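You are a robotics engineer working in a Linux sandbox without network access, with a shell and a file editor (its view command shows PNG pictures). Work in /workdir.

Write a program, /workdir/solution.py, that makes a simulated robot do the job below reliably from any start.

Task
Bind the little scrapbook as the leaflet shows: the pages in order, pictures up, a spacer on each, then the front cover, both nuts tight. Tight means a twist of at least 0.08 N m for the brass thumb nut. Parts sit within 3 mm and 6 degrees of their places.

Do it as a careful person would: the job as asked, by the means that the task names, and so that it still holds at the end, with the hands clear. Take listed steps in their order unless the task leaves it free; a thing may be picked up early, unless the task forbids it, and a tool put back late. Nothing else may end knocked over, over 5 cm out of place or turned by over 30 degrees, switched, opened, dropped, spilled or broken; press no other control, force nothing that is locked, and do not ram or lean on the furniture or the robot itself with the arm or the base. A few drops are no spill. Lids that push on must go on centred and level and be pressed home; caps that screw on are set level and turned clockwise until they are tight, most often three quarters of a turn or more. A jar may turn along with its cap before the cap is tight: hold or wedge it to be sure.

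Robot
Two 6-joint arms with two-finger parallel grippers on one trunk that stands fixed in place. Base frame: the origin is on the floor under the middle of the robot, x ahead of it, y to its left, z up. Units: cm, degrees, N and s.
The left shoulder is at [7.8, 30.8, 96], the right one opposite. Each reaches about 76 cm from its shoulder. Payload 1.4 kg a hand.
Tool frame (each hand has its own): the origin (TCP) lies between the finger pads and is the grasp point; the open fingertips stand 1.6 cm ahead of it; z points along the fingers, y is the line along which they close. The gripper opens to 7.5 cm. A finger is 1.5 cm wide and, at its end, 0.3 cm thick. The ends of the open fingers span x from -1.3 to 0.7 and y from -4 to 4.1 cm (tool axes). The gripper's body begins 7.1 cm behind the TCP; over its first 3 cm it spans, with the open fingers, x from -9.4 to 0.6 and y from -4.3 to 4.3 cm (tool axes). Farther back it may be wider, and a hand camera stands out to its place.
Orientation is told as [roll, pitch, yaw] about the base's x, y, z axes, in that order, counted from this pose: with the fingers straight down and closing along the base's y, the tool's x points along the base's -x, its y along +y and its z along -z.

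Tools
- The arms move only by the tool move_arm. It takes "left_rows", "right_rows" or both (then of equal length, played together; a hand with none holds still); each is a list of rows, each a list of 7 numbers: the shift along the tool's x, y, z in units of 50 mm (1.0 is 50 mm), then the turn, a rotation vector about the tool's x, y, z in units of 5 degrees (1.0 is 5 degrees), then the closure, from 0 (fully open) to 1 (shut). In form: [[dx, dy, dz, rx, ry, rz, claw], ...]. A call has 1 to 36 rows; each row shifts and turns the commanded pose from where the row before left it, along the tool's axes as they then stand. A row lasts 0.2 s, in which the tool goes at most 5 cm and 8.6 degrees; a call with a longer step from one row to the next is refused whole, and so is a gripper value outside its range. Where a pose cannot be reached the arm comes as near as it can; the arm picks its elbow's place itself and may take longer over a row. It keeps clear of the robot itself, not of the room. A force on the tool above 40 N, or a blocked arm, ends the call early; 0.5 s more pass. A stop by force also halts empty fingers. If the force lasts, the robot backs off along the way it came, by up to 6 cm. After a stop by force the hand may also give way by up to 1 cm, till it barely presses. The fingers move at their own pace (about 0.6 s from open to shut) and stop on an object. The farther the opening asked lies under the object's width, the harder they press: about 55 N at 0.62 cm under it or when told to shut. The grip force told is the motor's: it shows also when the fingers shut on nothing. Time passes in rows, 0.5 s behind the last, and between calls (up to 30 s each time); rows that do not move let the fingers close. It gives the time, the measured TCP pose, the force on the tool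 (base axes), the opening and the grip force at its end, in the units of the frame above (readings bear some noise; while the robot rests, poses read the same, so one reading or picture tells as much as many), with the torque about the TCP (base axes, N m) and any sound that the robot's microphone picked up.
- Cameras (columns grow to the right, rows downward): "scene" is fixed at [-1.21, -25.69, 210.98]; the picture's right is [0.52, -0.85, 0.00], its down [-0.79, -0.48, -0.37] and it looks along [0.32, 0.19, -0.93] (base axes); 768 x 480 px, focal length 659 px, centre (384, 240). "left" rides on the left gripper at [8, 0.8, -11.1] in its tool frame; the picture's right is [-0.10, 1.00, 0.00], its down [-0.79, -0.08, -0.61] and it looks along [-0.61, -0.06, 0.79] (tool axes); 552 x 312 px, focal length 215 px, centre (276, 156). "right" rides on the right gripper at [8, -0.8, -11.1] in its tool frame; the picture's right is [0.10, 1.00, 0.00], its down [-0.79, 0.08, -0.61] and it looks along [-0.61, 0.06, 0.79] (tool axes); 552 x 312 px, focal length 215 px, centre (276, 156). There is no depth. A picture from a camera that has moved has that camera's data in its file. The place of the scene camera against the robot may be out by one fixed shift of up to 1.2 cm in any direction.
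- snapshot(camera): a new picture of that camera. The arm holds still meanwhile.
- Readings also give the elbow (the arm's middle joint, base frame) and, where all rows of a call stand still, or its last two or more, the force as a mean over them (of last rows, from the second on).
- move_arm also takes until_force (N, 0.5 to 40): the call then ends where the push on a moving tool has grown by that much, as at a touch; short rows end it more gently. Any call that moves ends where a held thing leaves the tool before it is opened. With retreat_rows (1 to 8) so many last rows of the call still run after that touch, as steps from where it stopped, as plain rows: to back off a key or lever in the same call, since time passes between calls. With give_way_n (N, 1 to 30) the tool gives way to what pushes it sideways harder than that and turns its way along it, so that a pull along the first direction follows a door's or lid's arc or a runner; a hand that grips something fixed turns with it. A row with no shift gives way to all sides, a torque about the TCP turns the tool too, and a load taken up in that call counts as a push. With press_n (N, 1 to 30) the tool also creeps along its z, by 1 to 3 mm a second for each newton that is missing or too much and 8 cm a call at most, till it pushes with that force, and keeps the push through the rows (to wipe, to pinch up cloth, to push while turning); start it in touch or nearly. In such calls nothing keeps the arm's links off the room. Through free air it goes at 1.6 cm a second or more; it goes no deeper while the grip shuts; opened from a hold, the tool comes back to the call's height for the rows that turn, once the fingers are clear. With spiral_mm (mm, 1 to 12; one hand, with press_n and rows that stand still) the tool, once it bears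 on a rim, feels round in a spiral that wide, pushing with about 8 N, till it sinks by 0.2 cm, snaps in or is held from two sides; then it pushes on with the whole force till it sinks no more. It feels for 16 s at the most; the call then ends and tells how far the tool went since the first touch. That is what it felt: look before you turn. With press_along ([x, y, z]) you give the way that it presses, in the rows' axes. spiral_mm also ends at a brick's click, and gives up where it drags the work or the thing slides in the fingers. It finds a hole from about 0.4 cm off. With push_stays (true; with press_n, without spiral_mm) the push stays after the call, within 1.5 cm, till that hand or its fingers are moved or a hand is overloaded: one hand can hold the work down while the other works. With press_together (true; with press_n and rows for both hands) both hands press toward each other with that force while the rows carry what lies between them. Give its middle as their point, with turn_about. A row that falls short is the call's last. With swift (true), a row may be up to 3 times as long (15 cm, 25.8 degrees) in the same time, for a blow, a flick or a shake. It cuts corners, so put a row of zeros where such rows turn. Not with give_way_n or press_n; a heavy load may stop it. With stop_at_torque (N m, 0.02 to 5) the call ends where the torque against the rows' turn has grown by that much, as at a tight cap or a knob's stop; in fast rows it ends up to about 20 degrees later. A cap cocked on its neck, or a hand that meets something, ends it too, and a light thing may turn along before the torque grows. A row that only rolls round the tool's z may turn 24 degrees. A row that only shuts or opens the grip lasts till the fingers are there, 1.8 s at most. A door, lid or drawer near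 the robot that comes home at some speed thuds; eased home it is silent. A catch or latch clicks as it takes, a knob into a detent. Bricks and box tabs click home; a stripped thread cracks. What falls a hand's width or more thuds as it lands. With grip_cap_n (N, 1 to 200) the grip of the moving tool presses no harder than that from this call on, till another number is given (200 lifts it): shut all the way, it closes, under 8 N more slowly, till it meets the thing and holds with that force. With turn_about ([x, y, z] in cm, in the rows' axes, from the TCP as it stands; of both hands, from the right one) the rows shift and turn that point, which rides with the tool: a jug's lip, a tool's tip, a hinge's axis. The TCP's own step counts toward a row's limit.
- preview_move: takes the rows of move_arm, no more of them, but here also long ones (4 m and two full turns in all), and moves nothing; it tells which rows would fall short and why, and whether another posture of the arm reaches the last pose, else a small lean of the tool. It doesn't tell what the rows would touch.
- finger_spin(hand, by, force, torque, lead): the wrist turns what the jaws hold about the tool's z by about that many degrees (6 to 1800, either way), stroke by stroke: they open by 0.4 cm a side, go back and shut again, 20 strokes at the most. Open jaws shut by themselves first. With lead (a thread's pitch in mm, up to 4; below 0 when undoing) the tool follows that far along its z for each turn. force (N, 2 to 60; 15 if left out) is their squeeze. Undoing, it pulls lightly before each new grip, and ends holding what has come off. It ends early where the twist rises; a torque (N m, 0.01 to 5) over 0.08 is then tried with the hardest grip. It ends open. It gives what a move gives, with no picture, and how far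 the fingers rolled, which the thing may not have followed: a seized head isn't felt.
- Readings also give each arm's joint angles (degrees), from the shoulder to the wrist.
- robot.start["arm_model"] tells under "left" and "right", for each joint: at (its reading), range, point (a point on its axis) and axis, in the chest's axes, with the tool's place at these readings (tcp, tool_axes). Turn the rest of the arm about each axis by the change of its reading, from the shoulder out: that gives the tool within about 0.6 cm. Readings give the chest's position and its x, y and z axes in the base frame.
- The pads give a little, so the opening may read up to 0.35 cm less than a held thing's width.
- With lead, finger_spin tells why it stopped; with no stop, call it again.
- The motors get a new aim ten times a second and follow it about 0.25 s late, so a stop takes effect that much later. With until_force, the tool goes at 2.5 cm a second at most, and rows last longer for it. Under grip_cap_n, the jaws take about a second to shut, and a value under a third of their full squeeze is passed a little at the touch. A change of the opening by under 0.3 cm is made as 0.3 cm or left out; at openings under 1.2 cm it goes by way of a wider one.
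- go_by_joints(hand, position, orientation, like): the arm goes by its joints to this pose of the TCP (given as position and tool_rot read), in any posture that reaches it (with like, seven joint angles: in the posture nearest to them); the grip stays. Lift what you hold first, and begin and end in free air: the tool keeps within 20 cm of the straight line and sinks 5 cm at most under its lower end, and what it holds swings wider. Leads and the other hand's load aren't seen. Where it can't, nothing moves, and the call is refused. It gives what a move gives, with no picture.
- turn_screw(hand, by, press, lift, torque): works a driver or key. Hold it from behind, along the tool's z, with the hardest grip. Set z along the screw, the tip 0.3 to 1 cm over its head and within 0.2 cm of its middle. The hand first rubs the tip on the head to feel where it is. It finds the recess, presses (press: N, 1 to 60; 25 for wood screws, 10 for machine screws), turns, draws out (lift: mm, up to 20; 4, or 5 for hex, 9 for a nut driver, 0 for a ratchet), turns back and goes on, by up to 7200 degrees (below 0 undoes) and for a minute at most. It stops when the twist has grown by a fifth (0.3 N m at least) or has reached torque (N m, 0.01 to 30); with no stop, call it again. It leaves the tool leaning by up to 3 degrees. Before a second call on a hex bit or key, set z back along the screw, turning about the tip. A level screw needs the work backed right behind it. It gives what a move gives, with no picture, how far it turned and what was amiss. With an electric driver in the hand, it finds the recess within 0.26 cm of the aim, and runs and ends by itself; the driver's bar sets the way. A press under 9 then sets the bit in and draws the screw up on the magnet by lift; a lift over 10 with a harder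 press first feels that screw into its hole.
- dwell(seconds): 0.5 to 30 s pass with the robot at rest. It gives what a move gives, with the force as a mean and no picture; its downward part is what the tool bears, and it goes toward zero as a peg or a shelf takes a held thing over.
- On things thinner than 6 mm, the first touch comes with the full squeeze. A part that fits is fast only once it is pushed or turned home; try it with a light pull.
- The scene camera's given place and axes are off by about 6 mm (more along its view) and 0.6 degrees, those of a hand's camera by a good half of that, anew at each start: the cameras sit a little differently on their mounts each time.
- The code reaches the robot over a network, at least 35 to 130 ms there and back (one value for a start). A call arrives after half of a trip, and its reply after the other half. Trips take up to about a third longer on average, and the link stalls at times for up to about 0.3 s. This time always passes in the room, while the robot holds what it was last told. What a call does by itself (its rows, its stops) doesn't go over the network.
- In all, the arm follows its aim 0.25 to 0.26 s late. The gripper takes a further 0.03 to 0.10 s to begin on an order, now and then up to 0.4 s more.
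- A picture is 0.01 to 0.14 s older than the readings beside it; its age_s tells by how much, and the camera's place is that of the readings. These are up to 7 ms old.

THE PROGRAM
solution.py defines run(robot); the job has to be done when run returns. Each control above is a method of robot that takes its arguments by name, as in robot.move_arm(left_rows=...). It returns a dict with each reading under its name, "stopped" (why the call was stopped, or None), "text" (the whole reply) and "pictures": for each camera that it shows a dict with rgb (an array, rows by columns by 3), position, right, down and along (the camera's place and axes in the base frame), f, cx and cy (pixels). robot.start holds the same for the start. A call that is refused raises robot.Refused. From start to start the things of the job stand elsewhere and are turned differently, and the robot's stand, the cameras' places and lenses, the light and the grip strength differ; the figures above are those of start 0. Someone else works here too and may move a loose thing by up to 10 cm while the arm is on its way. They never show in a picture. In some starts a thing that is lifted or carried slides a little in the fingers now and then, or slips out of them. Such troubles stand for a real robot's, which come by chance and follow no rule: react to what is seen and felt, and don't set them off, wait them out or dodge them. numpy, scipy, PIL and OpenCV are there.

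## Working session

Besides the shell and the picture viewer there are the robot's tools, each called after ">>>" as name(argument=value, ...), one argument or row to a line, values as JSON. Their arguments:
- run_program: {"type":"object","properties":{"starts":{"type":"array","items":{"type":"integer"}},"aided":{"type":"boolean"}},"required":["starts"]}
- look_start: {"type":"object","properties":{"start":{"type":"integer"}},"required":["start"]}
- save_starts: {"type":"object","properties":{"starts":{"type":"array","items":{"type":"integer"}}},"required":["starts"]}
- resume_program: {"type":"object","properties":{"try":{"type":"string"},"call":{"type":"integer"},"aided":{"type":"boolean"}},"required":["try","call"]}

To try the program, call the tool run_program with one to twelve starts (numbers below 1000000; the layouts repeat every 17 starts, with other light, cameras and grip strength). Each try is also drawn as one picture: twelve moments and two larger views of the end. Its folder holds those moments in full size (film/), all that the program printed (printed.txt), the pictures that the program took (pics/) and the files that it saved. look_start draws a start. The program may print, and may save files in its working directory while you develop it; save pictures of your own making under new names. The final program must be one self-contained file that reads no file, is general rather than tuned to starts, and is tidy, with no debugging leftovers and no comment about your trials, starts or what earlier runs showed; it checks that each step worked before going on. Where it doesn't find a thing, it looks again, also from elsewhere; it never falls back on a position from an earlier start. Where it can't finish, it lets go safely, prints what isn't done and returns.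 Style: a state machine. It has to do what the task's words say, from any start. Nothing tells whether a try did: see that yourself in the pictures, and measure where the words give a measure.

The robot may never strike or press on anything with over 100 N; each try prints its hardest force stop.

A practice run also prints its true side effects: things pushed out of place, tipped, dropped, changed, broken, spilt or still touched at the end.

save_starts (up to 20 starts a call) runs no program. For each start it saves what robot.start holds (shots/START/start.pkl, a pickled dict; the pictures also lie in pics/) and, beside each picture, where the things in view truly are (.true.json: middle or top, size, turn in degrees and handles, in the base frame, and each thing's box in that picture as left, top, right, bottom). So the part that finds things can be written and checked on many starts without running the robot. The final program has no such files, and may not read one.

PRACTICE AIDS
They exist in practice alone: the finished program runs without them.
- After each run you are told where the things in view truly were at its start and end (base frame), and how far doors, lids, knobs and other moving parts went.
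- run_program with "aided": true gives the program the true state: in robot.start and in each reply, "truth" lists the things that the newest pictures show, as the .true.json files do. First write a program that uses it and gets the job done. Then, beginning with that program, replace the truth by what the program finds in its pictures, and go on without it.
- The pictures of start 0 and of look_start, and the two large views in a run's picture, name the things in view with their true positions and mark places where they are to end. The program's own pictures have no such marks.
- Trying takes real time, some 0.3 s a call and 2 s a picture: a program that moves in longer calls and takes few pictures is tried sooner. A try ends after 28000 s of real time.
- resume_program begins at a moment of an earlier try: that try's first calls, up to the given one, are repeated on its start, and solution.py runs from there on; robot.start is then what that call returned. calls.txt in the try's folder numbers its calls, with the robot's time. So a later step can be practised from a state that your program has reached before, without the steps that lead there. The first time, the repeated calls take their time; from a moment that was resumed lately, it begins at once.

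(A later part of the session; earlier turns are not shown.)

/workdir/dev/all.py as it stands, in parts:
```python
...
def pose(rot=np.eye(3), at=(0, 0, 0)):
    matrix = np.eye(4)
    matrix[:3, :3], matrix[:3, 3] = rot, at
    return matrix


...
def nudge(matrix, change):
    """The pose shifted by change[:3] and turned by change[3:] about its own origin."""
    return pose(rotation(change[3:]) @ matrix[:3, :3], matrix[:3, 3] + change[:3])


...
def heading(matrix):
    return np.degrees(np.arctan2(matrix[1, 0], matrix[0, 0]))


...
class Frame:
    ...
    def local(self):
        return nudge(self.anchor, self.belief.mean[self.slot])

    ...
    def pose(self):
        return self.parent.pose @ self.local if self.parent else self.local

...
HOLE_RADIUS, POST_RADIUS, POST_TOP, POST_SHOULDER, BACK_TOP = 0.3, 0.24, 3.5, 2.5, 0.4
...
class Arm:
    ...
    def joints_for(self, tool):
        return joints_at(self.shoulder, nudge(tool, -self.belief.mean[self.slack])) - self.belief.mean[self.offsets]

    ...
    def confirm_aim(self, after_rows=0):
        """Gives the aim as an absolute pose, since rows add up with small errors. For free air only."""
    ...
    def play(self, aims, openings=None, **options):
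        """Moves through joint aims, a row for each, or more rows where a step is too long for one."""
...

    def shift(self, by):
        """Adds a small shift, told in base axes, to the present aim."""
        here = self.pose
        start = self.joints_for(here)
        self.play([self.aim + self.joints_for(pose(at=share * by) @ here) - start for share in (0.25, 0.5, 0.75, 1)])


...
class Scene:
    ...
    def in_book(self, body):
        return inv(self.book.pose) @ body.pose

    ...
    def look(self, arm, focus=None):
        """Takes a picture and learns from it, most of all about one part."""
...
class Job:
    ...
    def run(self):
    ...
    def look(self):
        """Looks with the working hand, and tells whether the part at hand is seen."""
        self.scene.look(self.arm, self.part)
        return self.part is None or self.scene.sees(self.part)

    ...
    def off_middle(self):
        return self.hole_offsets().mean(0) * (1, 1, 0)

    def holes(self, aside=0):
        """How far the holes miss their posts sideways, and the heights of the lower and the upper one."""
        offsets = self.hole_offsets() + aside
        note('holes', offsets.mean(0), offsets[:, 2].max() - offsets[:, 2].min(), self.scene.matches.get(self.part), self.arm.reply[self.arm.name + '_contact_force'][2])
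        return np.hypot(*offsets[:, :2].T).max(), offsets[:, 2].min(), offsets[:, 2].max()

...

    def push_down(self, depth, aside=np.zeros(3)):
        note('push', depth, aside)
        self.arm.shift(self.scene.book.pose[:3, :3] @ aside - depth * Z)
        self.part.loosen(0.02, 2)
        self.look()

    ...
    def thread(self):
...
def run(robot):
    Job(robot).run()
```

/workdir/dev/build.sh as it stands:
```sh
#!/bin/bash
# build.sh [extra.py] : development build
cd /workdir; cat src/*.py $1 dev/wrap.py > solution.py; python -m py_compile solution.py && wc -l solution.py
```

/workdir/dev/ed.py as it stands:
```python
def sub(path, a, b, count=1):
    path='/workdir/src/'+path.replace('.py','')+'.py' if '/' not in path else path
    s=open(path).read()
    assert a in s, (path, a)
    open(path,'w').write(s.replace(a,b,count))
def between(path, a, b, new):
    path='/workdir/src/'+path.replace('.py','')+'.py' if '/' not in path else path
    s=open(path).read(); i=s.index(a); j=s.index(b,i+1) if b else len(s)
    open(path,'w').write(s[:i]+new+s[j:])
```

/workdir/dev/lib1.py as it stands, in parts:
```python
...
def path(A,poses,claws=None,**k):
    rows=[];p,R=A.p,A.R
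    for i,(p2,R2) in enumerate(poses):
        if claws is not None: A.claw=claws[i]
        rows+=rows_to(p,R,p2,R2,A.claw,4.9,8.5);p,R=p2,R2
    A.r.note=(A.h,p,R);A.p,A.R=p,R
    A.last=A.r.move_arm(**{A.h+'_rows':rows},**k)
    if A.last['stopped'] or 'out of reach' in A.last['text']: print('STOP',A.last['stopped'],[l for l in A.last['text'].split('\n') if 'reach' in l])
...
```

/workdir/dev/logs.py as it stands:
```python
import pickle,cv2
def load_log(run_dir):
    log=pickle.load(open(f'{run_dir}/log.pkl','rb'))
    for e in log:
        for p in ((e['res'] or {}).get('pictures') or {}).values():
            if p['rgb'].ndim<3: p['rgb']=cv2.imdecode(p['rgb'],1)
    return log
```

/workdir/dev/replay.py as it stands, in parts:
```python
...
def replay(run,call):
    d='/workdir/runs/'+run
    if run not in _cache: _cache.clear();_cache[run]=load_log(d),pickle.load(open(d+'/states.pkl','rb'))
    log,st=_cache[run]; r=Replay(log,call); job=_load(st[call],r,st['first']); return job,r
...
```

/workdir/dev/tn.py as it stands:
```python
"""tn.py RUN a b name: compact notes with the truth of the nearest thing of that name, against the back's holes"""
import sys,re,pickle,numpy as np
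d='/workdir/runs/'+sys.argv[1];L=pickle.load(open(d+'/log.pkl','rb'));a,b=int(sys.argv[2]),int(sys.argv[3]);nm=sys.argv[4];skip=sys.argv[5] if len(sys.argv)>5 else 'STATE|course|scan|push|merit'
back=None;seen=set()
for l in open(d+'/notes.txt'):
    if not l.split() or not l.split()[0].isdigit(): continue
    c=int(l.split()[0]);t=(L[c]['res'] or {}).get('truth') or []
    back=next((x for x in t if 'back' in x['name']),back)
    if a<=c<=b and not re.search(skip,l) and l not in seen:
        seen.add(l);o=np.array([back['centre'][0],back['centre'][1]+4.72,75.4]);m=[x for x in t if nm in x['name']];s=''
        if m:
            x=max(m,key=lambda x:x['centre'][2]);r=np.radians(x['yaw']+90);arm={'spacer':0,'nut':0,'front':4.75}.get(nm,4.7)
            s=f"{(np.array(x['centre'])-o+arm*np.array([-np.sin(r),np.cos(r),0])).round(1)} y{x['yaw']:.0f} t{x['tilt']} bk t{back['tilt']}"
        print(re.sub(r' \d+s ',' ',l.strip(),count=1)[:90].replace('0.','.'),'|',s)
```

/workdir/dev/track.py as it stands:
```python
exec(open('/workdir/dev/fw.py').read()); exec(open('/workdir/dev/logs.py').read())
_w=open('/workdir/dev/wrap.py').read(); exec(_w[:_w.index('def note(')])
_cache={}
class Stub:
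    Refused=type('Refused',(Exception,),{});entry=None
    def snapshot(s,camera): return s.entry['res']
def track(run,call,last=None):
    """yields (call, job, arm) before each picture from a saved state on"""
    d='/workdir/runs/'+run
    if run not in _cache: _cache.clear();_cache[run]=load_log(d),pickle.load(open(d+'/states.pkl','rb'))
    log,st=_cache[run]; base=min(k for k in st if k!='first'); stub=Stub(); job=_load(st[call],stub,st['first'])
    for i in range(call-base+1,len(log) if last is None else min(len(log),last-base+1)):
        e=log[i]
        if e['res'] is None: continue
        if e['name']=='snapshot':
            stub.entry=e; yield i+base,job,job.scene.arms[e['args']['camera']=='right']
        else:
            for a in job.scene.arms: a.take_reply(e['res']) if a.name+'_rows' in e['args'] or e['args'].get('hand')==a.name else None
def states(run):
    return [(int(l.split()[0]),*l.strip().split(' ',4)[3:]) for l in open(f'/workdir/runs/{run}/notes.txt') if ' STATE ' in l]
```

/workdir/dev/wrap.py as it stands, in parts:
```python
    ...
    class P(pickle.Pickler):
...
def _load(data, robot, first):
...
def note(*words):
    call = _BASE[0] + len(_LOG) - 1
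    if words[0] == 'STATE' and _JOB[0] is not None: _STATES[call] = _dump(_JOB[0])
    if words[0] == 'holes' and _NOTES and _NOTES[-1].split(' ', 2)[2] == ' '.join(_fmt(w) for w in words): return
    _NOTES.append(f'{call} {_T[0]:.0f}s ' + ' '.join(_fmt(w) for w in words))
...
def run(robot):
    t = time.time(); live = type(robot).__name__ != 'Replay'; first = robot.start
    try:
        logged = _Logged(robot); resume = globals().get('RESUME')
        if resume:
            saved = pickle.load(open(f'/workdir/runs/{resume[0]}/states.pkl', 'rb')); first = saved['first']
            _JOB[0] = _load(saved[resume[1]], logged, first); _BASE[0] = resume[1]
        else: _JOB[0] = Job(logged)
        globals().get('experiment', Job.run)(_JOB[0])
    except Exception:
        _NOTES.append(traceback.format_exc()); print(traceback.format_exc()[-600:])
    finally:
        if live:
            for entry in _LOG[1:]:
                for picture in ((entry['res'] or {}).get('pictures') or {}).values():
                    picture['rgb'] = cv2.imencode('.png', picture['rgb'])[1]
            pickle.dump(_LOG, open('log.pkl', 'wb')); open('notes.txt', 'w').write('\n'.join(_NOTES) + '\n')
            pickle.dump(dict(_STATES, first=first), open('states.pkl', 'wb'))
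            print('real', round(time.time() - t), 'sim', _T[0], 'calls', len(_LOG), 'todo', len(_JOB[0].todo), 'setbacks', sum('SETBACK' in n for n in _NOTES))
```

```bash
cd /workdir; export OMP_NUM_THREADS=1 OPENBLAS_NUM_THREADS=1; python3 dev/ov.py 035_start200037 "[336,338,354,366]" 3 2 "(130,60,420,250)"; cat dev/ov.py | head -30
```

```text
336 {'board': np.float64(0.97), 'cradle': np.float64(0.54), 'back': np.float64(1.0), 'posts': np.float64(0.37), 'rests': np.float64(0.86), 'blue page': np.float64(0.92), 'yellow page': np.float64(0.94), 'green page': np.float64(0.52), 'pink page': np.float64(0.86), 'spacer': np.float64(0.69)} [ 0.06 -0.02  0.01  0.07  0.03  0.52] [-0.09  0.04  3.18 -7.74 -7.19  0.34]
338 {'board': np.float64(0.97), 'cradle': np.float64(0.63), 'back': np.float64(1.0), 'posts': np.float64(0.25), 'rests': np.float64(1.0), 'blue page': np.float64(1.0), 'yellow page': np.float64(0.94), 'green page': np.float64(0.51), 'pink page': np.float64(0.87), 'spacer': np.float64(0.45)} [ 0.06 -0.01  0.01  0.06  0.03  0.55] [-0.07  0.05  2.97 -7.54 -7.12  0.4 ]
354 {'board': np.float64(0.94), 'cradle': np.float64(0.51), 'back': np.float64(1.0), 'posts': np.float64(0.47), 'rests': np.float64(1.0), 'blue page': np.float64(1.0), 'yellow page': np.float64(1.0), 'green page': np.float64(0.61), 'pink page': np.float64(0.99), 'spacer': np.float64(0.48)} [-0.02  0.02  0.    0.08  0.03  0.66] [ 0.1   0.09  3.12 -7.6  -7.08  0.24]
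366 {'board': np.float64(0.97), 'cradle': np.float64(0.61), 'back': np.float64(1.0), 'posts': np.float64(0.44), 'rests': np.float64(0.95), 'blue page': np.float64(0.92), 'yellow page': np.float64(0.94), 'green page': np.float64(0.78), 'pink page': np.float64(0.95), 'spacer': np.float64(0.48)} [-0.05  0.    0.    0.11  0.04  0.59] [ 0.14  0.16  3.25 -7.5  -6.46  0.46]
"""ov.py RUN calls [scale] [cols] [box]: overlays with the belief saved at the next STATE note after each picture, or tracked"""
exec(open('/workdir/dev/track.py').read())
run=sys.argv[1];calls=eval(sys.argv[2]);S=int(sys.argv[3]) if len(sys.argv)>3 else 2;cols=int(sys.argv[4]) if len(sys.argv)>4 else 1;box=eval(sys.argv[5]) if len(sys.argv)>5 else None
d='/workdir/runs/'+run;log=load_log(d);st=pickle.load(open(d+'/states.pkl','rb'));keys=sorted(k for k in st if k!='first');base=keys[0];ims=[]
for c in calls:
    e=log[c-base];assert e['name']=='snapshot',(c,e['name'])
    stub=Stub();stub.entry=e;job=_load(st[max(k for k in keys if k<=c)],stub,st['first']);sc=job.scene;arm=sc.arms[e['args']['camera']=='right']
    if c in keys: arm.reply=e['res'] if arm.name+'_width' in e['res'] else arm.reply;view=arm.photograph();view.balance(sc.bodies+sc.covers)
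    else:
        for cc,job,arm in track(run,max(k for k in keys if k<=c),c):
            sc=job.scene
            try: view=sc.look(arm,job.part)
            except Setback as s: print(cc,s);view=arm.photograph()
    print(c,{b.name:round(m,2) for b,m in sc.matches.items()},rel(sc.book.local),job.part and rel(sc.in_book(job.part)))
    im=draw(sc,view,S,box);cv2.putText(im,str(c),(5,20),0,.6,(0,255,255),2);ims.append(im)
sheet(ims,'/workdir/v/a.png',cols)
```

View /workdir/v/a.png

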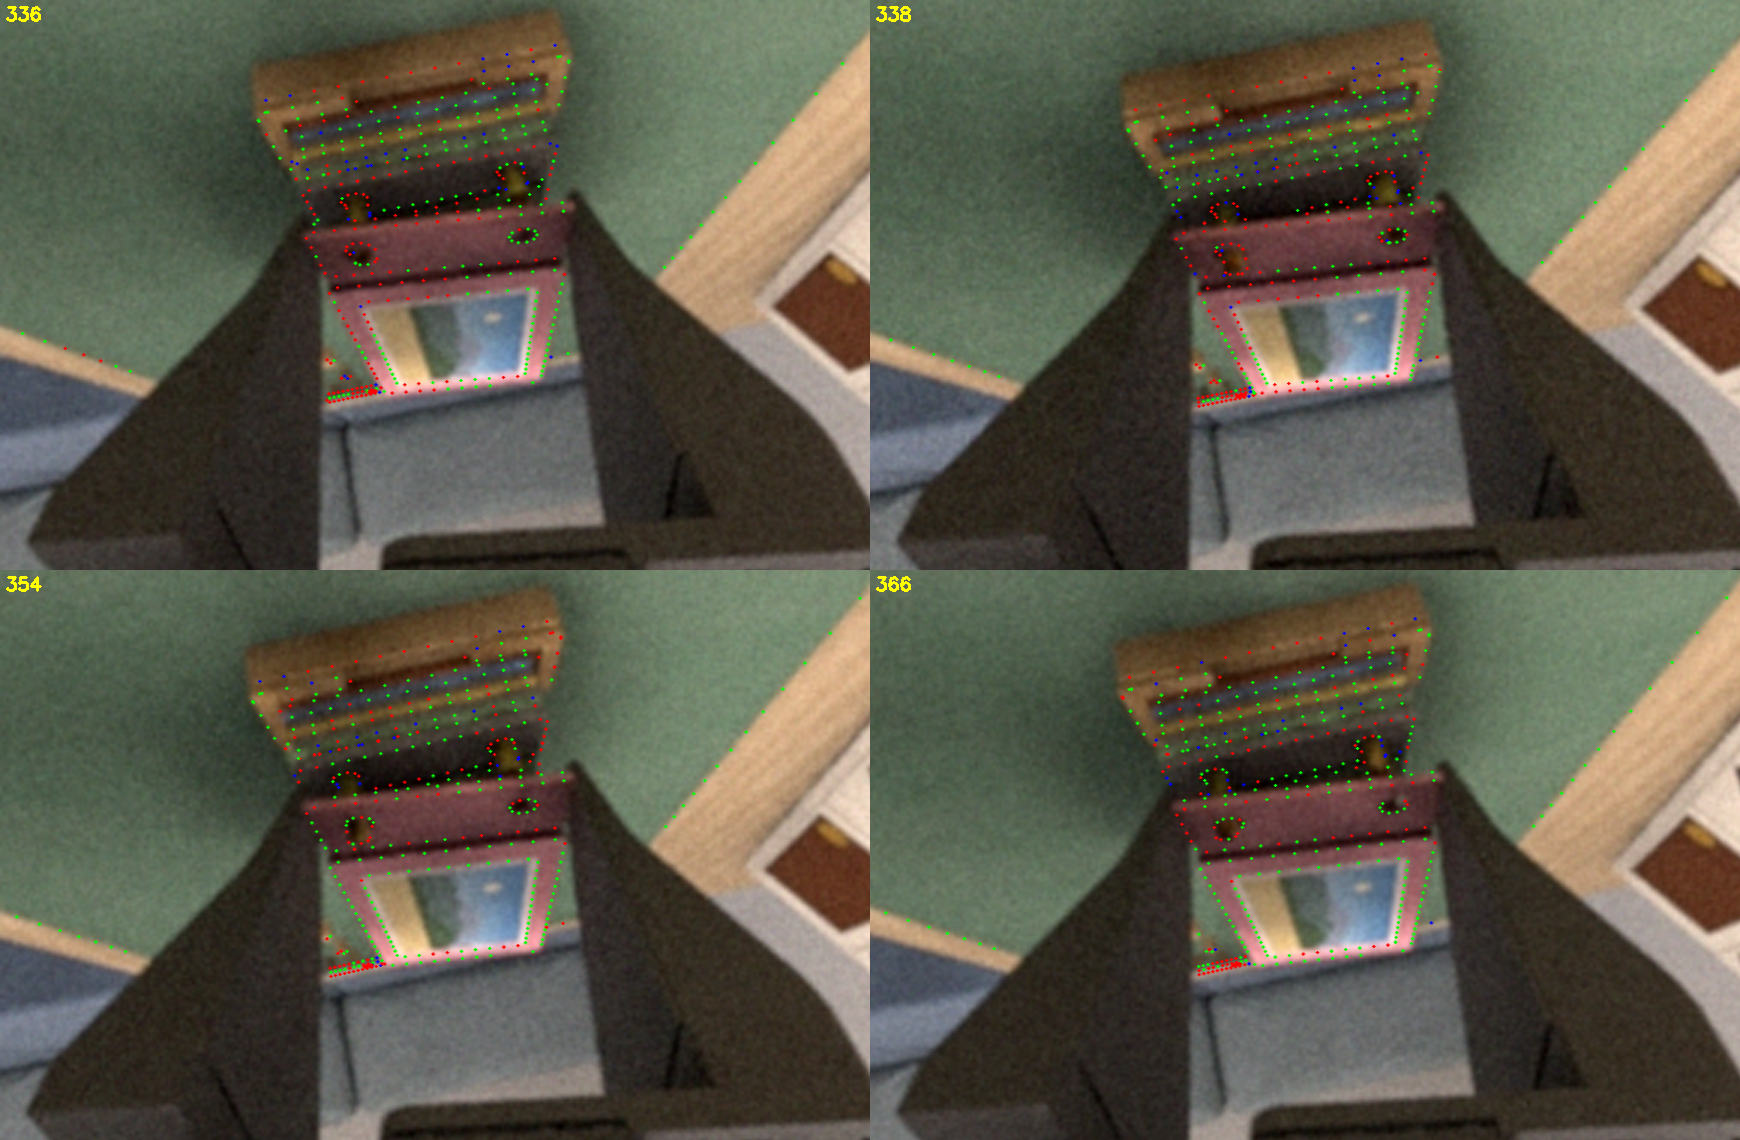

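```bash
cd /workdir; ls old; grep -rn -i "wiggle" old --include=*.py | head; export OMP_NUM_THREADS=1 OPENBLAS_NUM_THREADS=1; python3 dev/tn.py 035_start200040 205 345 spacer 'STATE|course|scan|merit|aim' | grep -A1 push | grep -v '^--' | grep -v push | cut -c1-150 | head -40
```

```text
src_ctx1
src_ctx2
src_ctx3
src_ctx4
src_ctx5
src_ctx6
src_ctx7
src_ctx9a
src_ctx9b
228 holes [.09 .09 3.37] .19 .98 2.30 | [0.1 0.1 3.5] y-89 t3 bk t0
230 holes [.10 .09 3.35] .20 .95 5.50 | [0.1 0.1 3.5] y-89 t3 bk t0
240 holes [.06 .03 3.75] .21 .90 4.40 | [0.  0.3 3.7] y-88 t3 bk t0
242 holes [.08 .09 3.72] .21 .91 6.60 | [0.  0.3 3.7] y-88 t3 bk t0
248 holes [-.03 .09 3.34] .22 .91 2.60 | [0.  0.1 3.5] y-88 t3 bk t0
250 holes [-.01 .07 3.32] .22 .92 5.80 | [0.  0.1 3.5] y-88 t3 bk t0
254 holes [.13 .00 3.63] .20 .95 5.70 | [ 0.2 -0.1  3.7] y-88 t3 bk t0
260 holes [-.01 .00 3.55] .20 .98 4.90 | [ 0.  -0.1  3.7] y-88 t3 bk t0
264 holes [-.03 -.04 3.37] .20 .94 4.60 | [-0.1  0.1  3.5] y-88 t3 bk t0
266 holes [-.01 -.04 3.33] .20 .92 4.70 | [0.  0.1 3.5] y-88 t3 bk t0
282 holes [-.06 -.03 3.76] .19 .97 4.70 | [-0.1  0.3  3.7] y-87 t3 bk t0
284 holes [-.04 .02 3.72] .18 .98 8.40 | [-0.1  0.3  3.7] y-87 t2 bk t0
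292 holes [-.06 -.12 3.56] .19 .95 3.00 | [ 0.  -0.3  3.7] y-88 t2 bk t0
323 holes [.16 .10 3.61] .21 1.00 3.70 | [0.2 0.1 3.7] y-88 t3 bk t0
327 holes [-.03 -.09 3.56] .20 1.00 5.20 | [ 0.  -0.1  3.7] y-88 t3 bk t0
331 holes [.01 .01 3.36] .20 .98 1.00 | [0.  0.1 3.5] y-88 t3 bk t0
333 holes [.02 .03 3.29] .22 .97 5.70 | [0.  0.1 3.4] y-89 t4 bk t0
339 holes [-.11 -.10 3.70] .19 .98 4.20 | [-0.1  0.2  3.6] y-89 t3 bk t0
341 holes [-.04 -.11 3.58] .20 .98 5.20 | [0.  0.2 3.5] y-89 t3 bk t0
345 holes [.02 .09 3.69] .18 .96 6.80 | [0.1 0.4 3.7] y-89 t2 bk t0
```

```bash
cd /workdir; export OMP_NUM_THREADS=1 OPENBLAS_NUM_THREADS=1; cat dev/track.py | head -50; grep -n "lifted\|shut\|course" runs/035_start200040/notes.txt | sed -n 1,60p | cut -c1-130 | grep -v course
```

```text
exec(open('/workdir/dev/fw.py').read()); exec(open('/workdir/dev/logs.py').read())
_w=open('/workdir/dev/wrap.py').read(); exec(_w[:_w.index('def note(')])
_cache={}
class Stub:
    Refused=type('Refused',(Exception,),{});entry=None
    def snapshot(s,camera): return s.entry['res']
def track(run,call,last=None):
    """yields (call, job, arm) before each picture from a saved state on"""
    d='/workdir/runs/'+run
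    if run not in _cache: _cache.clear();_cache[run]=load_log(d),pickle.load(open(d+'/states.pkl','rb'))
    log,st=_cache[run]; base=min(k for k in st if k!='first'); stub=Stub(); job=_load(st[call],stub,st['first'])
    for i in range(call-base+1,len(log) if last is None else min(len(log),last-base+1)):
        e=log[i]
        if e['res'] is None: continue
        if e['name']=='snapshot':
            stub.entry=e; yield i+base,job,job.scene.arms[e['args']['camera']=='right']
        else:
            for a in job.scene.arms: a.take_reply(e['res']) if a.name+'_rows' in e['args'] or e['args'].get('hand')==a.name else None
def states(run):
    return [(int(l.split()[0]),*l.strip().split(' ',4)[3:]) for l in open(f'/workdir/runs/{run}/notes.txt') if ' STATE ' in l]
29:25 48s shut 5.59 9.90 [-7.41 14.98 0.02 -0.04 -0.20 -0.53] 0.98
31:27 50s lifted 5.59 [0.00 0.14 -0.10 0.46 0.00 0.65] 0.98
57:55 93s shut 5.59 9.80 [-8.09 -18.17 0.01 -0.20 0.08 0.02] 0.81
59:57 95s lifted 5.59 [-0.01 0.21 -0.36 0.79 0.06 0.14] 0.96
90:89 139s shut 5.59 11.60 [0.04 -0.12 2.58 1.17 -0.00 0.72] 0.80
105:103 157s shut 5.56 16.60 [1.73 29.45 0.02 -0.15 -0.13 -0.09] 0.99
107:105 158s lifted 5.56 [-0.00 0.08 -0.23 0.18 0.13 0.21] 0.98
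132:135 206s shut 5.57 11.40 [-8.02 -23.69 -0.00 0.10 -0.08 -0.18] 0.98
134:137 208s lifted 5.57 [-0.00 0.20 -0.16 0.48 -0.04 0.04] 1.00
171:181 266s shut 5.57 12.60 [1.78 14.99 0.03 0.01 -0.10 -0.53] 0.96
173:183 268s lifted 5.57 [-0.00 0.27 -0.23 0.30 0.25 0.94] 0.94
199:213 308s shut 5.57 11.20 [-8.02 -29.19 0.01 0.01 -0.13 -0.09] 0.96
201:215 310s lifted 5.57 [-0.00 0.17 -0.34 0.50 -0.17 0.11] 0.98
334:380 522s shut 5.59 9.50 [-7.50 29.48 0.03 -0.05 0.03 -0.05] 1.00
336:382 524s lifted 5.59 [-0.00 0.13 -0.35 0.29 0.18 0.51] 0.99
366:418 580s shut 5.56 15.80 [-8.14 -34.74 0.01 0.56 0.08 -0.23] 0.95
368:420 582s lifted 5.56 [-0.00 0.07 -0.21 -0.07 0.24 0.25] 0.77
399:456 635s shut 5.75 15.50 [1.74 -16.48 0.02 0.11 -0.04 -0.21] 0.99
401:458 636s lifted 5.75 [-0.01 0.19 -0.34 0.08 0.10 0.33] 0.98
463:531 729s shut 1.50 35.80 [3.57 -38.90 -1.02 -0.12 0.31 0.00] 0.93
464:533 731s lifted 1.50 [0.13 0.08 -0.14 0.41 -0.36 0.50] 0.90
588:678 1018s shut 1.50 32.70 [2.55 -44.17 -1.94 0.22 0.32 0.00] 0.86
590:680 1019s lifted 1.50 [-0.01 0.02 -0.05 0.29 0.33 0.15] 0.64
```

```bash
cd /workdir; cat src/b_belief.py src/a_geom.py | grep -v '^$'
```

```text
# ---------------------------------------------------------------- belief
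class Belief:
    """Mean and covariance of all that is estimated, in blocks of six numbers."""
    def __init__(self):
        self.mean, self.cov = np.zeros(0), np.zeros((0, 0))
    @property
    def state(self):
        return self.mean.copy(), self.cov.copy()
    @state.setter
    def state(self, state):
        self.mean, self.cov = (array.copy() for array in state)
    def add(self, deviations):
        self.mean = np.r_[self.mean, np.zeros(6)]
        self.cov = block_diag(self.cov, np.diag(np.square(deviations)))
        return slice(len(self.mean) - 6, len(self.mean))
    def loosen(self, slot, deviations, axes=np.eye(3)):
        motions = np.kron(np.eye(2), axes) * deviations
        self.cov[slot, slot] += motions @ motions.T
    def fade(self, slot, keep, deviations):
        """Keeps a share of what is known of a block and lets the rest go back to the given spread."""
        self.mean[slot] *= keep
        self.cov[slot] *= keep
        self.cov[:, slot] *= keep
        self.loosen(slot, np.sqrt(1 - keep ** 2) * deviations)
    def tell(self, index, value, deviation):
        """Takes in a measurement of one number."""
        gain = self.cov[index] / (self.cov[index, index] + deviation ** 2)
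        self.mean = self.mean + gain * (value - self.mean[index])
        self.cov = self.cov - np.outer(gain, self.cov[index])
class Frame:
    """An uncertain pose, told against a parent frame or, without one, against the robot's base."""
    def __init__(self, belief, parent=None, anchor=np.eye(4), deviations=np.zeros(6)):
        self.belief, self.parent, self.anchor = belief, parent, anchor
        self.slot = belief.add(deviations)
    @property
    def local(self):
        return nudge(self.anchor, self.belief.mean[self.slot])
    @property
    def pose(self):
        return self.parent.pose @ self.local if self.parent else self.local
    def motion(self, point):
        """How the frame moves, told at a point in base axes, as the belief's numbers change."""
        rows = self.parent.motion(point) if self.parent else np.zeros((6, len(self.belief.mean)))
        axes = self.parent.pose[:3, :3] if self.parent else np.eye(3)
        rows[:, self.slot] += carried_to(point - self.pose[:3, 3]) @ np.kron(np.eye(2), axes)
        return rows
    def put(self, parent, local, deviations):
        """Forgets where the frame was and sets it anew."""
        self.parent, self.anchor = parent, local
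        self.belief.fade(self.slot, 0, deviations)
    def hand_to(self, parent):
        """Keeps the frame where it is, but lets it ride with another parent from now on."""
        here = self.pose
        mix = np.eye(len(self.belief.mean))
        mix[self.slot] = np.kron(np.eye(2), parent.pose[:3, :3].T) @ (
            self.motion(here[:3, 3]) - parent.motion(here[:3, 3]))
        self.belief.cov = mix @ self.belief.cov @ mix.T
        self.parent, self.anchor = parent, inv(parent.pose) @ here
        self.belief.mean[self.slot] = 0
    def loosen(self, shift, degrees, axes=np.eye(3)):
        self.belief.loosen(self.slot, spread(shift, degrees), axes)
"""Binds the little scrapbook: four pages with a spacer on each, the front cover, two thumb nuts.
The hand cameras find everything. Models of the things are fitted to the edges in each picture,
and one Kalman filter holds the poses of the things together with the errors of the arms' readings.
A state machine picks, threads and screws, and checks each step in a picture before it goes on.
Units are cm and degrees; the turns inside pose changes are radians.
"""
import collections
import functools
import itertools
import cv2
import numpy as np
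from scipy.linalg import block_diag
from scipy.ndimage import gaussian_filter1d
from scipy.spatial import ConvexHull
from scipy.spatial.transform import Rotation
# ---------------------------------------------------------------- geometry
X, Y, Z = np.eye(3)
FINGERS_DOWN = np.diag([-1.0, 1.0, -1.0])
def rotation(vector):
    return cv2.Rodrigues(np.asarray(vector, float))[0]
def turn(axis, degrees):
    return rotation(np.radians(degrees) * np.asarray(axis, float))
def pose(rot=np.eye(3), at=(0, 0, 0)):
    matrix = np.eye(4)
    matrix[:3, :3], matrix[:3, 3] = rot, at
    return matrix
def inv(matrix):
    return pose(matrix[:3, :3].T, -matrix[:3, :3].T @ matrix[:3, 3])
def apply(matrix, points):
    return np.asarray(points, float) @ matrix[:3, :3].T + matrix[:3, 3]
def raised(matrix, height):
    return pose(at=height * Z) @ matrix
def nudge(matrix, change):
    """The pose shifted by change[:3] and turned by change[3:] about its own origin."""
    return pose(rotation(change[3:]) @ matrix[:3, :3], matrix[:3, 3] + change[:3])
def change_between(start, end):
    """The change that nudges start into end."""
    return np.r_[end[:3, 3] - start[:3, 3], Rotation.from_matrix(end[:3, :3] @ start[:3, :3].T).as_rotvec()]
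def carried_to(lever):
    """Turns a change told at one point into the same motion told at the point + lever."""
    matrix = np.eye(6)
    matrix[:3, 3:] = np.cross(np.eye(3), lever).T
    return matrix
def heading(matrix):
    return np.degrees(np.arctan2(matrix[1, 0], matrix[0, 0]))
def tilt(matrix):
    return np.degrees(np.arccos(np.clip(matrix[2, 2], -1, 1)))
def unit(vectors):
    return vectors / np.maximum(np.linalg.norm(vectors, axis=-1, keepdims=True), 1e-9)
def spread(shift, degrees):
    """Six standard deviations of a pose, from one or three each for its place and its turn."""
    return np.r_[np.broadcast_to(shift, 3), np.radians(np.broadcast_to(degrees, 3))]
```

```bash
cd /workdir; export OMP_NUM_THREADS=1 OPENBLAS_NUM_THREADS=1; cat > dev/t60.py <<'E'
"""yaw of held flat parts in threading: estimate against truth, and against the hand"""
exec(open('/workdir/dev/replay.py').read())
import glob,os
from multiprocessing import Pool
def one(run):
    d='/workdir/runs/'+run;log=load_log(d);st=pickle.load(open(d+'/states.pkl','rb'));_cache[run]=log,st;out=[]
    def T(i,key):
        for j in range(i,0,-1):
            t=(log[j]['res'] or {}).get('truth') or [];t=t['things'] if isinstance(t,dict) else t
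            m=[x for x in t if key in x['name']]
            if m: return max(m,key=lambda x:x['centre'][2])
    S=states(run)
    for (c,s,*n),nx in zip(S,S[1:]):
        if s!='thread': continue
        c2=nx[0]
        if c2 not in st: continue
        j=_load(st[c2],Stub(),st['first'])
        if not (j.part and j.part.held): continue
        p=j.part;sc=j.scene;k=p.name.split()[0]
        a,b=T(c2,k),T(c2,'back')
        w=lambda x:(x+90)%180-90
        ax=p.frame.local[:3,0];ax=ax*np.sign(ax[1]);axw=j.arm.pose[:3,:3]@ax;yw=j.arm.pose[:3,1]
        inhand=w(np.degrees(np.arctan2(axw[1],axw[0])-np.arctan2(yw[1],yw[0])))
        out.append((run[-6:],c,k,nx[1],j.arm.name[0],(c2-c)//2,w(heading(sc.in_book(p))),w(a['yaw']-b['yaw']),heading(sc.book.local),w(b['yaw']+90),inhand,np.degrees(np.arcsin(sc.in_book(p)[2,0]))))
    return out
if __name__=='__main__':
    with Pool(2) as P: R=sum(P.map(one,[os.path.basename(r) for r in sorted(glob.glob('/workdir/runs/035*'))]),[])
    for r in R:
        if r[2]=='spacer' or r[5]>12: print(*[f'{x:.1f}' if isinstance(x,float) else x for x in r])
    for k in (True,False):
        A=np.array([r[6:] for r in R if (r[2]=='spacer')==k],float);e=A[:,0]-A[:,1];print(k,len(A),'err',e.mean().round(2),e.std().round(2),'inhand',A[:,4].mean().round(2),A[:,4].std().round(2),'corr',np.corrcoef(e,A[:,4])[0,1].round(2))
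E
python3 dev/t60.py
```

```text
200031 68 spacer lower r 9 -0.1 0.0 0.1 0.0 -0.1 -0.1
200031 158 spacer lower r 9 0.2 1.0 0.6 0.0 -0.2 -0.3
200031 228 spacer lower r 4 0.1 0.0 0.2 0.0 -0.2 0.2
200031 286 spacer lower r 7 -0.1 0.0 0.1 0.0 0.2 0.0
200031 326 spacer lower l 11 0.1 -1.0 0.1 0.0 0.7 -0.0
200031 370 front lower r 15 0.2 0.0 0.0 0.0 1.4 0.1
200036 66 spacer lower r 2 -0.2 0.0 0.1 0.0 0.0 0.3
200036 183 spacer lower r 3 0.1 1.0 0.4 0.0 -0.8 -0.1
200036 262 spacer lower r 4 0.2 0.0 0.4 0.0 -0.1 0.0
200036 326 spacer lower r 8 0.0 0.0 0.3 0.0 -0.3 0.1
200037 58 spacer lower r 8 0.1 1.0 0.3 0.0 -0.3 3.1
200037 140 spacer lower r 11 0.2 0.0 0.3 0.0 0.4 -2.7
200037 186 green lower l 17 0.4 0.0 0.5 0.0 0.3 3.1
200037 268 spacer lower r 8 -0.1 0.0 0.4 0.0 0.3 2.9
200037 306 pink recover l 35 0.7 1.0 0.6 0.0 -0.6 5.8
200037 383 pink recover l 35 0.9 0.0 0.3 0.0 -0.8 6.8
200037 460 pink recover l 21 2.0 3.0 0.1 0.0 0.6 3.0
200037 562 spacer lower r 2 -0.1 -1.0 -0.7 0.0 -0.6 -3.4
200039 74 spacer recover r 3 -0.1 0.0 -0.1 0.0 -0.0 0.4
200039 87 spacer lower r 3 0.1 0.0 -0.2 0.0 -0.1 -0.2
200039 180 spacer lower r 3 0.2 0.0 0.1 0.0 -0.3 0.0
200039 239 spacer lower r 7 0.2 1.0 0.6 0.0 -0.0 -0.1
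200039 316 spacer lower r 4 -0.1 0.0 0.5 0.0 -0.3 0.1
200040 60 spacer lower r 4 0.1 0.0 0.1 0.0 -0.4 3.3
200040 140 spacer lower r 11 0.2 1.0 0.7 0.0 0.2 2.9
200040 218 spacer recover r 37 0.3 2.0 0.7 0.0 -1.0 3.0
200040 299 spacer lower r 29 0.2 2.0 0.5 0.0 -0.6 2.9
200040 424 spacer lower r 10 0.2 1.0 0.7 0.0 -0.3 -3.3
200040 461 front lower r 23 0.2 0.0 0.2 0.0 -0.3 3.1
200041 60 spacer lower r 5 0.0 0.0 0.3 0.0 -0.2 0.3
200041 144 spacer lower r 6 0.1 0.0 0.4 0.0 -0.1 -0.1
200041 237 spacer lower r 4 0.1 0.0 0.2 0.0 0.1 -0.2
200041 294 spacer lower r 6 0.2 1.0 0.4 0.0 -0.0 0.1
200045 86 spacer lower l 6 0.2 1.0 0.2 0.0 -0.6 0.2
200045 154 spacer lower l 11 0.2 1.0 -0.1 0.0 -1.0 -0.0
200045 224 spacer lower l 4 0.1 1.0 0.3 0.0 -0.3 -0.1
200045 281 spacer lower r 5 0.1 0.0 0.4 0.0 -0.2 2.9
200051 60 spacer lower r 10 0.0 1.0 0.6 0.0 0.1 0.1
200051 129 spacer lower l 3 0.1 1.0 0.5 0.0 0.0 0.3
200051 188 spacer lower r 5 0.1 0.0 0.5 0.0 0.1 0.1
200051 248 spacer lower r 3 0.0 0.0 0.4 0.0 -0.2 -0.0
True 35 err -0.33 0.63 inhand -0.17 0.37 corr 0.47
False 43 err -0.07 0.54 inhand 0.02 0.57 corr -0.03
```

```bash
cd /workdir; export OMP_NUM_THREADS=1 OPENBLAS_NUM_THREADS=1; cat > dev/t61.py <<'E'
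import pickle,glob,collections,numpy as np
for d in sorted(glob.glob('/workdir/runs/03[25]*')):
    L=pickle.load(open(d+'/log.pkl','rb'));N=open(d+'/notes.txt').read().split('\n')
    nut=next((int(l.split()[0]) for l in N if 'STATE' in l and ' nut' in l),len(L))
    C=[collections.Counter(),collections.Counter()];P=[]
    for i,e in enumerate(L):
        t=(e['res'] or {}).get('truth') or [];t=t['things'] if isinstance(t,dict) else t
        for x in t:
            if 'back' in x['name']:
                C[i>=nut][int(x['yaw']+90)]+=1
                if i<nut:P.append(x['centre'][:2])
    P=np.array(P);print(d[-15:],dict(C[0]),dict(C[1]),(P.min(0)-P[0]).round(1),(P.max(0)-P[0]).round(1))
E
python3 dev/t61.py; cat src/c_models.py | sed -n 95,241p
```

```text
032_start200031 {0: 441, 1: 4} {} [-0.1  0. ] [0.1 0.4]
032_start200036 {0: 347} {0: 338, 1: 17} [0. 0.] [0.1 0.1]
032_start200037 {0: 595, 1: 30} {0: 215, 1: 56, -1: 18} [-0.1  0. ] [0.1 0.1]
032_start200042 {0: 282} {0: 185, -1: 11, 1: 52} [-0.1  0. ] [0.  0.1]
032_start200046 {0: 350} {0: 172, 1: 119, -1: 33} [-0.1  0. ] [0.1 0.1]
032_start200047 {0: 452} {0: 140, 1: 87, -1: 93} [-0.1  0. ] [0.  0.1]
035_start200031 {0: 401} {0: 204, -1: 4, 1: 67} [-0.1  0. ] [0.  0.1]
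035_start200036 {0: 398} {0: 226, 1: 42} [-0.1  0. ] [0.  0.1]
035_start200037 {0: 614} {0: 214, -1: 10, 1: 67} [-0.1  0. ] [0.1 0.1]
035_start200039 {0: 355} {0: 202, -1: 18} [-0.1  0. ] [0.1 0.1]
035_start200040 {0: 496, 1: 14} {0: 285, -1: 3, 1: 14} [0. 0.] [0.1 0.1]
035_start200041 {0: 340} {0: 279, 1: 47, -1: 13} [0. 0.] [0.1 0.1]
035_start200045 {0: 327} {0: 215, 1: 50, -1: 20} [0. 0.] [0.1 0.1]
035_start200051 {0: 294} {0: 222, -1: 6, 1: 22} [0. 0.] [0.  0.1]
        self.least_match, self.tips, self.size_doubt = least_match, [np.eye(3), *tips], size_doubt
        corners = np.vstack([solid.corners for solid in solids])
        self.low, self.high = corners.min(0), corners.max(0)
        self.middle, self.round, self.long = (self.low + self.high) / 2, self.high[0] < 1, self.low[1] < -5
        self.flat = 0 < thickness < NUT_HEIGHT
        self.bounds = block(*np.c_[self.low - 0.01, self.high + 0.01].ravel(), UNKNOWN)

    def edges(self, eye):
        edges = [self.fixed_edges]
        for middle, radius, z0, z1, count in self.rods:
            toward = (eye - middle) * (1, 1, 0)
            near = min(radius / np.linalg.norm(toward), 1)
            for side in (-1, 1):
                foot = middle + radius * (near * unit(toward) + side * np.sqrt(1 - near ** 2) * np.cross(Z, unit(toward)))
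                edges.append(line(foot + z0 * Z, foot + z1 * Z, count))
        return np.vstack(edges)

    def turned(self, rot):
        """The pose that turns the shape about its middle."""
        return pose(rot, self.middle - rot @ self.middle)


def hole_rims(z):
    return [ring(middle + z * Z, HOLE_RADIUS, 10) for middle in HOLES]


def both_ways(axis, *angles):
    return [turn(axis, way * angle) for angle in angles for way in (-1, 1)]


def page_shape(colour):
    strip, leaf, frame = (-2.8, 2.8, -1.2, 0.9), (-2.8, 2.8, -10.3, -1.2), (-2.22, 2.22, -9.38, -2.14)
    return Shape(colour, [block(*strip, 0, 0.2, colour, holes=HOLES),
                          block(*leaf, 0, 0.5, colour, prints=[(frame, COLOURS['white']), (inset(frame, 0.2), UNKNOWN)])],
                 [outline(*strip, 0.2, 0.45), outline(*strip, 0, 0.45), outline(*leaf, 0.5), outline(*frame, 0.5), *hole_rims(0.2)],
                 thickness=0.2, tips=both_ways(X, 15, 30) + both_ways(Y, 18, 36))


def spacer_shape():
    strip = (-2.8, 2.8, -0.85, 0.85)
    return Shape(COLOURS['spacer'], [block(*strip, 0, 0.3, COLOURS['spacer'], holes=HOLES)],
                 [outline(*strip, 0.3, 0.35), outline(*strip, 0, 0.35), *hole_rims(0.3)],
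                 thickness=0.3, tips=both_ways(X, 30, 60, 88) + both_ways(Y, 15, 30))


def front_shape():
    brown, cover, frame = COLOURS['cover'], (-2.9, 2.9, -10.5, 1.0), (-1.645, 1.645, -9.14, -2.65)
    prints = [(frame, COLOURS['gold']), (inset(frame, 0.1), brown), ((-2.9, 2.9, -1.14, -1.08), np.multiply(brown, 0.5))]
    return Shape(brown, [block(*cover, 0, 0.4, brown, holes=HOLES, prints=prints)],
                 [outline(*cover, 0.4), outline(*cover, 0), outline(*frame, 0.4), line((-2.9, -1.08, 0.4), (2.9, -1.08, 0.4), 10),
                  *hole_rims(0.4)], thickness=0.4, tips=both_ways(X, 15, 30) + both_ways(Y, 18, 36))


def nut_shape():
    centre = np.zeros(3)
    return Shape(COLOURS['brass'], [rod(centre, NUT_RADIUS, 0.05, NUT_HEIGHT, COLOURS['brass'], shade=0.6)],
                 [ring(0.05 * Z, NUT_RADIUS, 24), ring(NUT_HEIGHT * Z, NUT_RADIUS, 24)],
                 rods=[(centre, NUT_RADIUS, 0.15, NUT_HEIGHT - 0.1, 4)], thickness=NUT_HEIGHT, least_match=0.5, size_doubt=0.05,
                 tips=[turn(turn(Z, way) @ X, 40) for way in range(0, 360, 60)]
                 + [turn(turn(Z, way) @ X, 90) for way in range(0, 180, 15)])


def crown_shape():
    """A nut over the book: its flank mirrors the cover, so that only the chamfered rim of its top can be relied on."""
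    radius = NUT_RADIUS - 0.035
    return Shape(COLOURS['brass'], [rod(np.zeros(3), radius, 0.05, NUT_HEIGHT, COLOURS['brass'], shade=np.nan)],
                 [ring(NUT_HEIGHT * Z, radius, 32)], thickness=NUT_HEIGHT, least_match=FAIR_MATCH, size_doubt=0.3)


def back_shape():
    cover, sheet = (-2.9, 2.9, -10.5, 1.0), (-2.627, 2.627, -10.238, -1.09)
    return Shape(COLOURS['white'], [block(*cover, 0, BACK_TOP, COLOURS['cover'], prints=[(sheet, COLOURS['white'])])],
                 [outline(*cover, BACK_TOP), outline(*sheet, BACK_TOP)], least_match=FAIR_MATCH)


def cradle_shape():
    cradle = (-3.4, 3.4, -11.0, 1.5)
    solids, edges = [block(*cradle, BOARD_LEVEL, 0, COLOURS['cradle'])], [outline(*cradle, 0)]
    for x, y, (wide, long) in itertools.product(cradle[:2], cradle[2:], ((2.14, 0.435), (0.435, 2.14))):
        stop = (*sorted((x, x - np.sign(x) * wide)), *sorted((y, y - np.sign(y) * long)))
        solids.append(block(*stop, 0, 0.3, COLOURS['wood']))
        edges.append(outline(*stop, 0.3))
    return Shape(COLOURS['cradle'], solids, edges, least_match=FAIR_MATCH)


def posts_shape():
    top = POST_TOP - 0.08
    return Shape(COLOURS['brass'], [rod(foot, POST_RADIUS, BACK_TOP, top, COLOURS['brass'], shade=1) for foot in HOLES],
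                 [ring(foot + top * Z, POST_RADIUS, 8) for foot in HOLES],
                 rods=[(foot, POST_RADIUS, BACK_TOP + 0.2, top - 0.1, 10) for foot in HOLES], shiny=True, least_match=FAIR_MATCH)


def board_shape():
    """The work board that carries the cradle, and the table round it."""
    return Shape(COLOURS['board'],
                 [block(*BOARD, TABLE_LEVEL, BOARD_LEVEL, COLOURS['wood'], prints=[(BOARD, COLOURS['board'])]),
                  block(*inset(BOARD, -20), TABLE_LEVEL - 1, TABLE_LEVEL, COLOURS['table'])],
                 [outline(*BOARD, BOARD_LEVEL, 1.5)], least_match=FAIR_MATCH)


def rests_shape():
    """The pairs of wooden blocks on which the flat parts are laid out."""
    tops = [(x - 1.91, x + 1.91, y + by - 0.41, y + by + 0.41) for x, y in LONG_RESTS for by in (-1.825, -8.235)]
    tops += [(x + by - 0.31, x + by + 0.31, y - 0.51, y + 0.51) for x, y in SHORT_RESTS for by in (-0.9, 0.9)]
    return Shape(COLOURS['wood'], [block(*top, BOARD_LEVEL, REST_LEVEL, COLOURS['wood'], shade=0.4) for top in tops],
                 [outline(*top, REST_LEVEL, 1.1) for top in tops])


def finger_shape(side):
    """One finger, with its pad in the plane y = 0 of the tool's axes."""
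    tip = np.array([(0.7, 0, 1.25), (0.25, 0, 1.68), (-0.5, 0, 1.68), (-4.4, 0, -2.4), (0.7, 0, -2.4),
                    (0.7, 0.14, 1.25), (0.7, 0.95, -2.4), (-4.4, 0.95, -2.4)]) * (1, side, 1)
    root = np.array([(0.9, -0.1, -1.6), (-3.9, -0.1, -1.6), (0.9, 1.0, -1.6), (-3.9, 1.0, -1.6),
                     (1.2, -0.1, -7), (-9.4, -0.1, -7), (1.2, 2.8, -7), (-9.4, 2.8, -7)]) * (1, side, 1)
    return Shape(COLOURS['finger'], [Solid(tip, COLOURS['finger'], shade=1), Solid(root, UNKNOWN)],
                 [line(tip[a], tip[b], count) for a, b, count in ((0, 1, 3), (1, 2, 3), (2, 3, 24), (5, 6, 20))])


def palm_shape():
    return Shape(UNKNOWN, [block(-10, 1.2, -7, 7, -10, -5.2, UNKNOWN), block(-9, 1.2, -4.5, 4.5, -22, -10, UNKNOWN)])


NUT, CROWN = nut_shape(), crown_shape()


class Body:
    """A shape that rides with a frame."""

    size_doubt = 0.0

    def __init__(self, name, shape, frame, offset=np.eye(4)):
        self.name, self.shape, self.frame, self.offset = name, shape, frame, offset

    @property
    def pose(self):
        return self.frame.pose @ self.offset

    @property
    def middle(self):
        return apply(self.pose, self.shape.middle)

    def gap(self, point):
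        """About how far a point lies outside the body."""
        local = apply(inv(self.pose), point)
        return min((solid.normals @ local - solid.offsets).max() for solid in self.shape.solids)
```

```bash
cd /workdir; export OMP_NUM_THREADS=1 OPENBLAS_NUM_THREADS=1
python3 - <<'E'
exec(open('/workdir/dev/ed.py').read())
sub('e_arm','''    def shift(self, by):
        """Adds a small shift, told in base axes, to the present aim."""
        here = self.pose
        start = self.joints_for(here)
        self.play([self.aim + self.joints_for(pose(at=share * by) @ here) - start for share in (0.25, 0.5, 0.75, 1)])
''','''    def shift(self, by, sway=0):
        """Adds a small shift, told in base axes, to the present aim. On the way, the hand may sway about the upright."""
        here, shares = self.pose, np.linspace(0, 1, 17 if sway else 5)[1:]
        changes = np.c_[np.outer(shares, by), np.outer(np.sin(4 * np.pi * shares), np.radians(sway) * Z)]
        self.play([self.aim + self.joints_for(nudge(here, change)) - self.joints_for(here) for change in changes])
''')
sub('h_job','''    def push_down(self, depth, aside=np.zeros(3)):
        note('push', depth, aside)
        self.arm.shift(self.scene.book.pose[:3, :3] @ aside - depth * Z)''','''    def push_down(self, depth, aside=np.zeros(3), sway=0):
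        note('push', depth, aside, sway)
        self.arm.shift(self.scene.book.pose[:3, :3] @ aside - depth * Z, sway)''')
w=open('/workdir/dev/wrap.py').read()
w=w.replace("resume = globals().get('RESUME')\n","resume = globals().get('RESUME')\n        if callable(resume): resume = resume(robot)\n")
open('/workdir/dev/wrap.py','w').write(w)
E
cat > dev/x_res.py <<'E'

def RESUME(robot):
    import pickle
    for run, call in CASES:
        r = pickle.load(open(f'/workdir/runs/{run}/log.pkl', 'rb'))[call]['res']
        if abs(r['time_s'] - robot.start['time_s']) < 0.06: return run, call
    raise SystemExit(f'no case {robot.start["time_s"]}')
E
cat > dev/x.py <<'E'

CASES = [('035_start200040', 60), ('035_start200036', 66), ('035_start200040', 218), ('035_start200037', 306), ('035_start200031', 68)]
def experiment(job):
    sc = job.scene; out = []
    for trial in range(24):
        v = trial % 3
        try:
            job.thread()
        except Setback as s:
            out.append(f'S:{s}'); break
        goal = np.clip(POST_SHOULDER - 0.35, sc.stack_top + 0.25, sc.stack_top + 0.6)
        h0 = job.holes()[1]
        job.push_down(h0 - goal, -job.off_middle(), 4 * (v == 1))
        h = [h0, job.holes()[1]]; f = job.arm.reply[job.arm.name + '_contact_force'][2]; off = job.off_middle()
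        if h[-1] > POST_SHOULDER - 0.15:
            job.push_down(-0.3 * (v == 2), -2 * job.off_middle(), 4); h.append(job.holes()[1])
        out.append(f'v{v} ' + '>'.join(f'{x:.2f}' for x in h) + f' f{f:.0f} {off[0]:.2f} {off[1]:.2f}'); note('RESULT', out[-1])
        job.arm.shift((POST_TOP + 1 - h[-1]) * Z, 2); job.look(); job.arm.confirm_aim()
    print(' | '.join(out))
E
cat dev/x_res.py >> dev/x.py; dev/build.sh dev/x.py
```

```text
2152 solution.py
```

>>> resume_program(
  try="035_start200036",
  call=66,
  aided=true,
)

```text
start 200036: the program crashed; ended at 102 s after 0 calls; force stops 0; side effects: mini spacer0 is still touched; picture: runs/036_start200036/film.png
truly, at the start (base frame, cm): blue scrapbook page middle [42.0, 5.0, 75.7], turned -90.0 degrees; grey spacer strip middle [41.5, -23.5, 75.5], turned -90.0 degrees; yellow scrapbook page middle [51.2, 19.5, 75.7], turned -90.0 degrees; grey spacer strip middle [41.5, -29.0, 75.5], turned -90.0 degrees; green scrapbook page middle [51.2, 5.0, 75.7], turned -90.0 degrees; grey spacer strip middle [41.5, -34.5, 75.5], turned -90.0 degrees; pink scrapbook page middle [42.0, 19.5, 75.7], turned -90.0 degrees; grey spacer strip middle [41.5, -40.0, 75.5], turned -90.0 degrees; scrapbook front middle [51.2, -26.6, 75.6], turned -90.0 degrees; brass thumb nut middle [49.3, -35.9, 74.9], turned 92.0 degrees; brass thumb nut middle [49.5, -45.9, 74.9], turned -95.0 degrees; green craft board middle [47.0, -10.0, 74.6], turned -90.0 degrees; scrapbook back middle [49.5, -10.1, 77.1], turned -90.0 degrees
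truly, at the end (base frame, cm): blue scrapbook page middle [49.5, -9.9, 76.1], turned -90.0 degrees; grey spacer strip middle [49.7, -5.2, 81.8], turned -90.0 degrees; yellow scrapbook page middle [51.2, 19.5, 75.7], turned -90.0 degrees; grey spacer strip middle [41.5, -29.0, 75.5], turned -90.0 degrees; green scrapbook page middle [51.2, 5.0, 75.7], turned -90.0 degrees; grey spacer strip middle [41.5, -34.5, 75.5], turned -90.0 degrees; pink scrapbook page middle [42.0, 19.5, 75.7], turned -90.0 degrees; grey spacer strip middle [41.5, -40.0, 75.5], turned -90.0 degrees; scrapbook front middle [51.2, -26.6, 75.6], turned -90.0 degrees; brass thumb nut middle [49.3, -35.9, 74.9], turned 92.0 degrees; brass thumb nut middle [49.5, -45.9, 74.9], turned -95.0 degrees; scrapbook back middle [49.5, -10.0, 77.1], turned -90.0 degrees; green craft board middle [47.0, -10.0, 74.6], turned -90.0 degrees; scrapbook leaflet middle [75.8, -20.1, 86.8], turned -92.0 degrees; orange t-shirt middle [61.1, 48.7, 77.3], its own corners (two of the hem, then the upper outer ends) [[53.8, 48.7, 73.6], [61.0, 50.1, 73.6], [66.4, 39.4, 73.6], [56.2, 57.1, 73.6]], the middle of its top edge [69.0, 47.7, 74.2], 19% lying open
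Traceback (most recent call last):
  File "solution.py", line 2137, in run
    if callable(resume): resume = resume(robot)
                                  ~~~~~~^^^^^^^
  File "solution.py", line 2081, in RESUME
    if abs(r['time_s'] - robot.start['time_s']) < 0.06: return run, call
           ~^^^^^^^^^^
KeyError: 'time_s'

Traceback (most recent call last):
  File "solution.py", line 2152, in run
    print('real', round(time.time() - t), 'sim', _T[0], 'calls', len(_LOG), 'todo', len(_JOB[0].todo), 'setbacks', sum('SETBACK' in n for n in _NOTES))
                                                                                        ^^^^^^^^^^^^
AttributeError: 'NoneType' object has no attribute 'todo'
```

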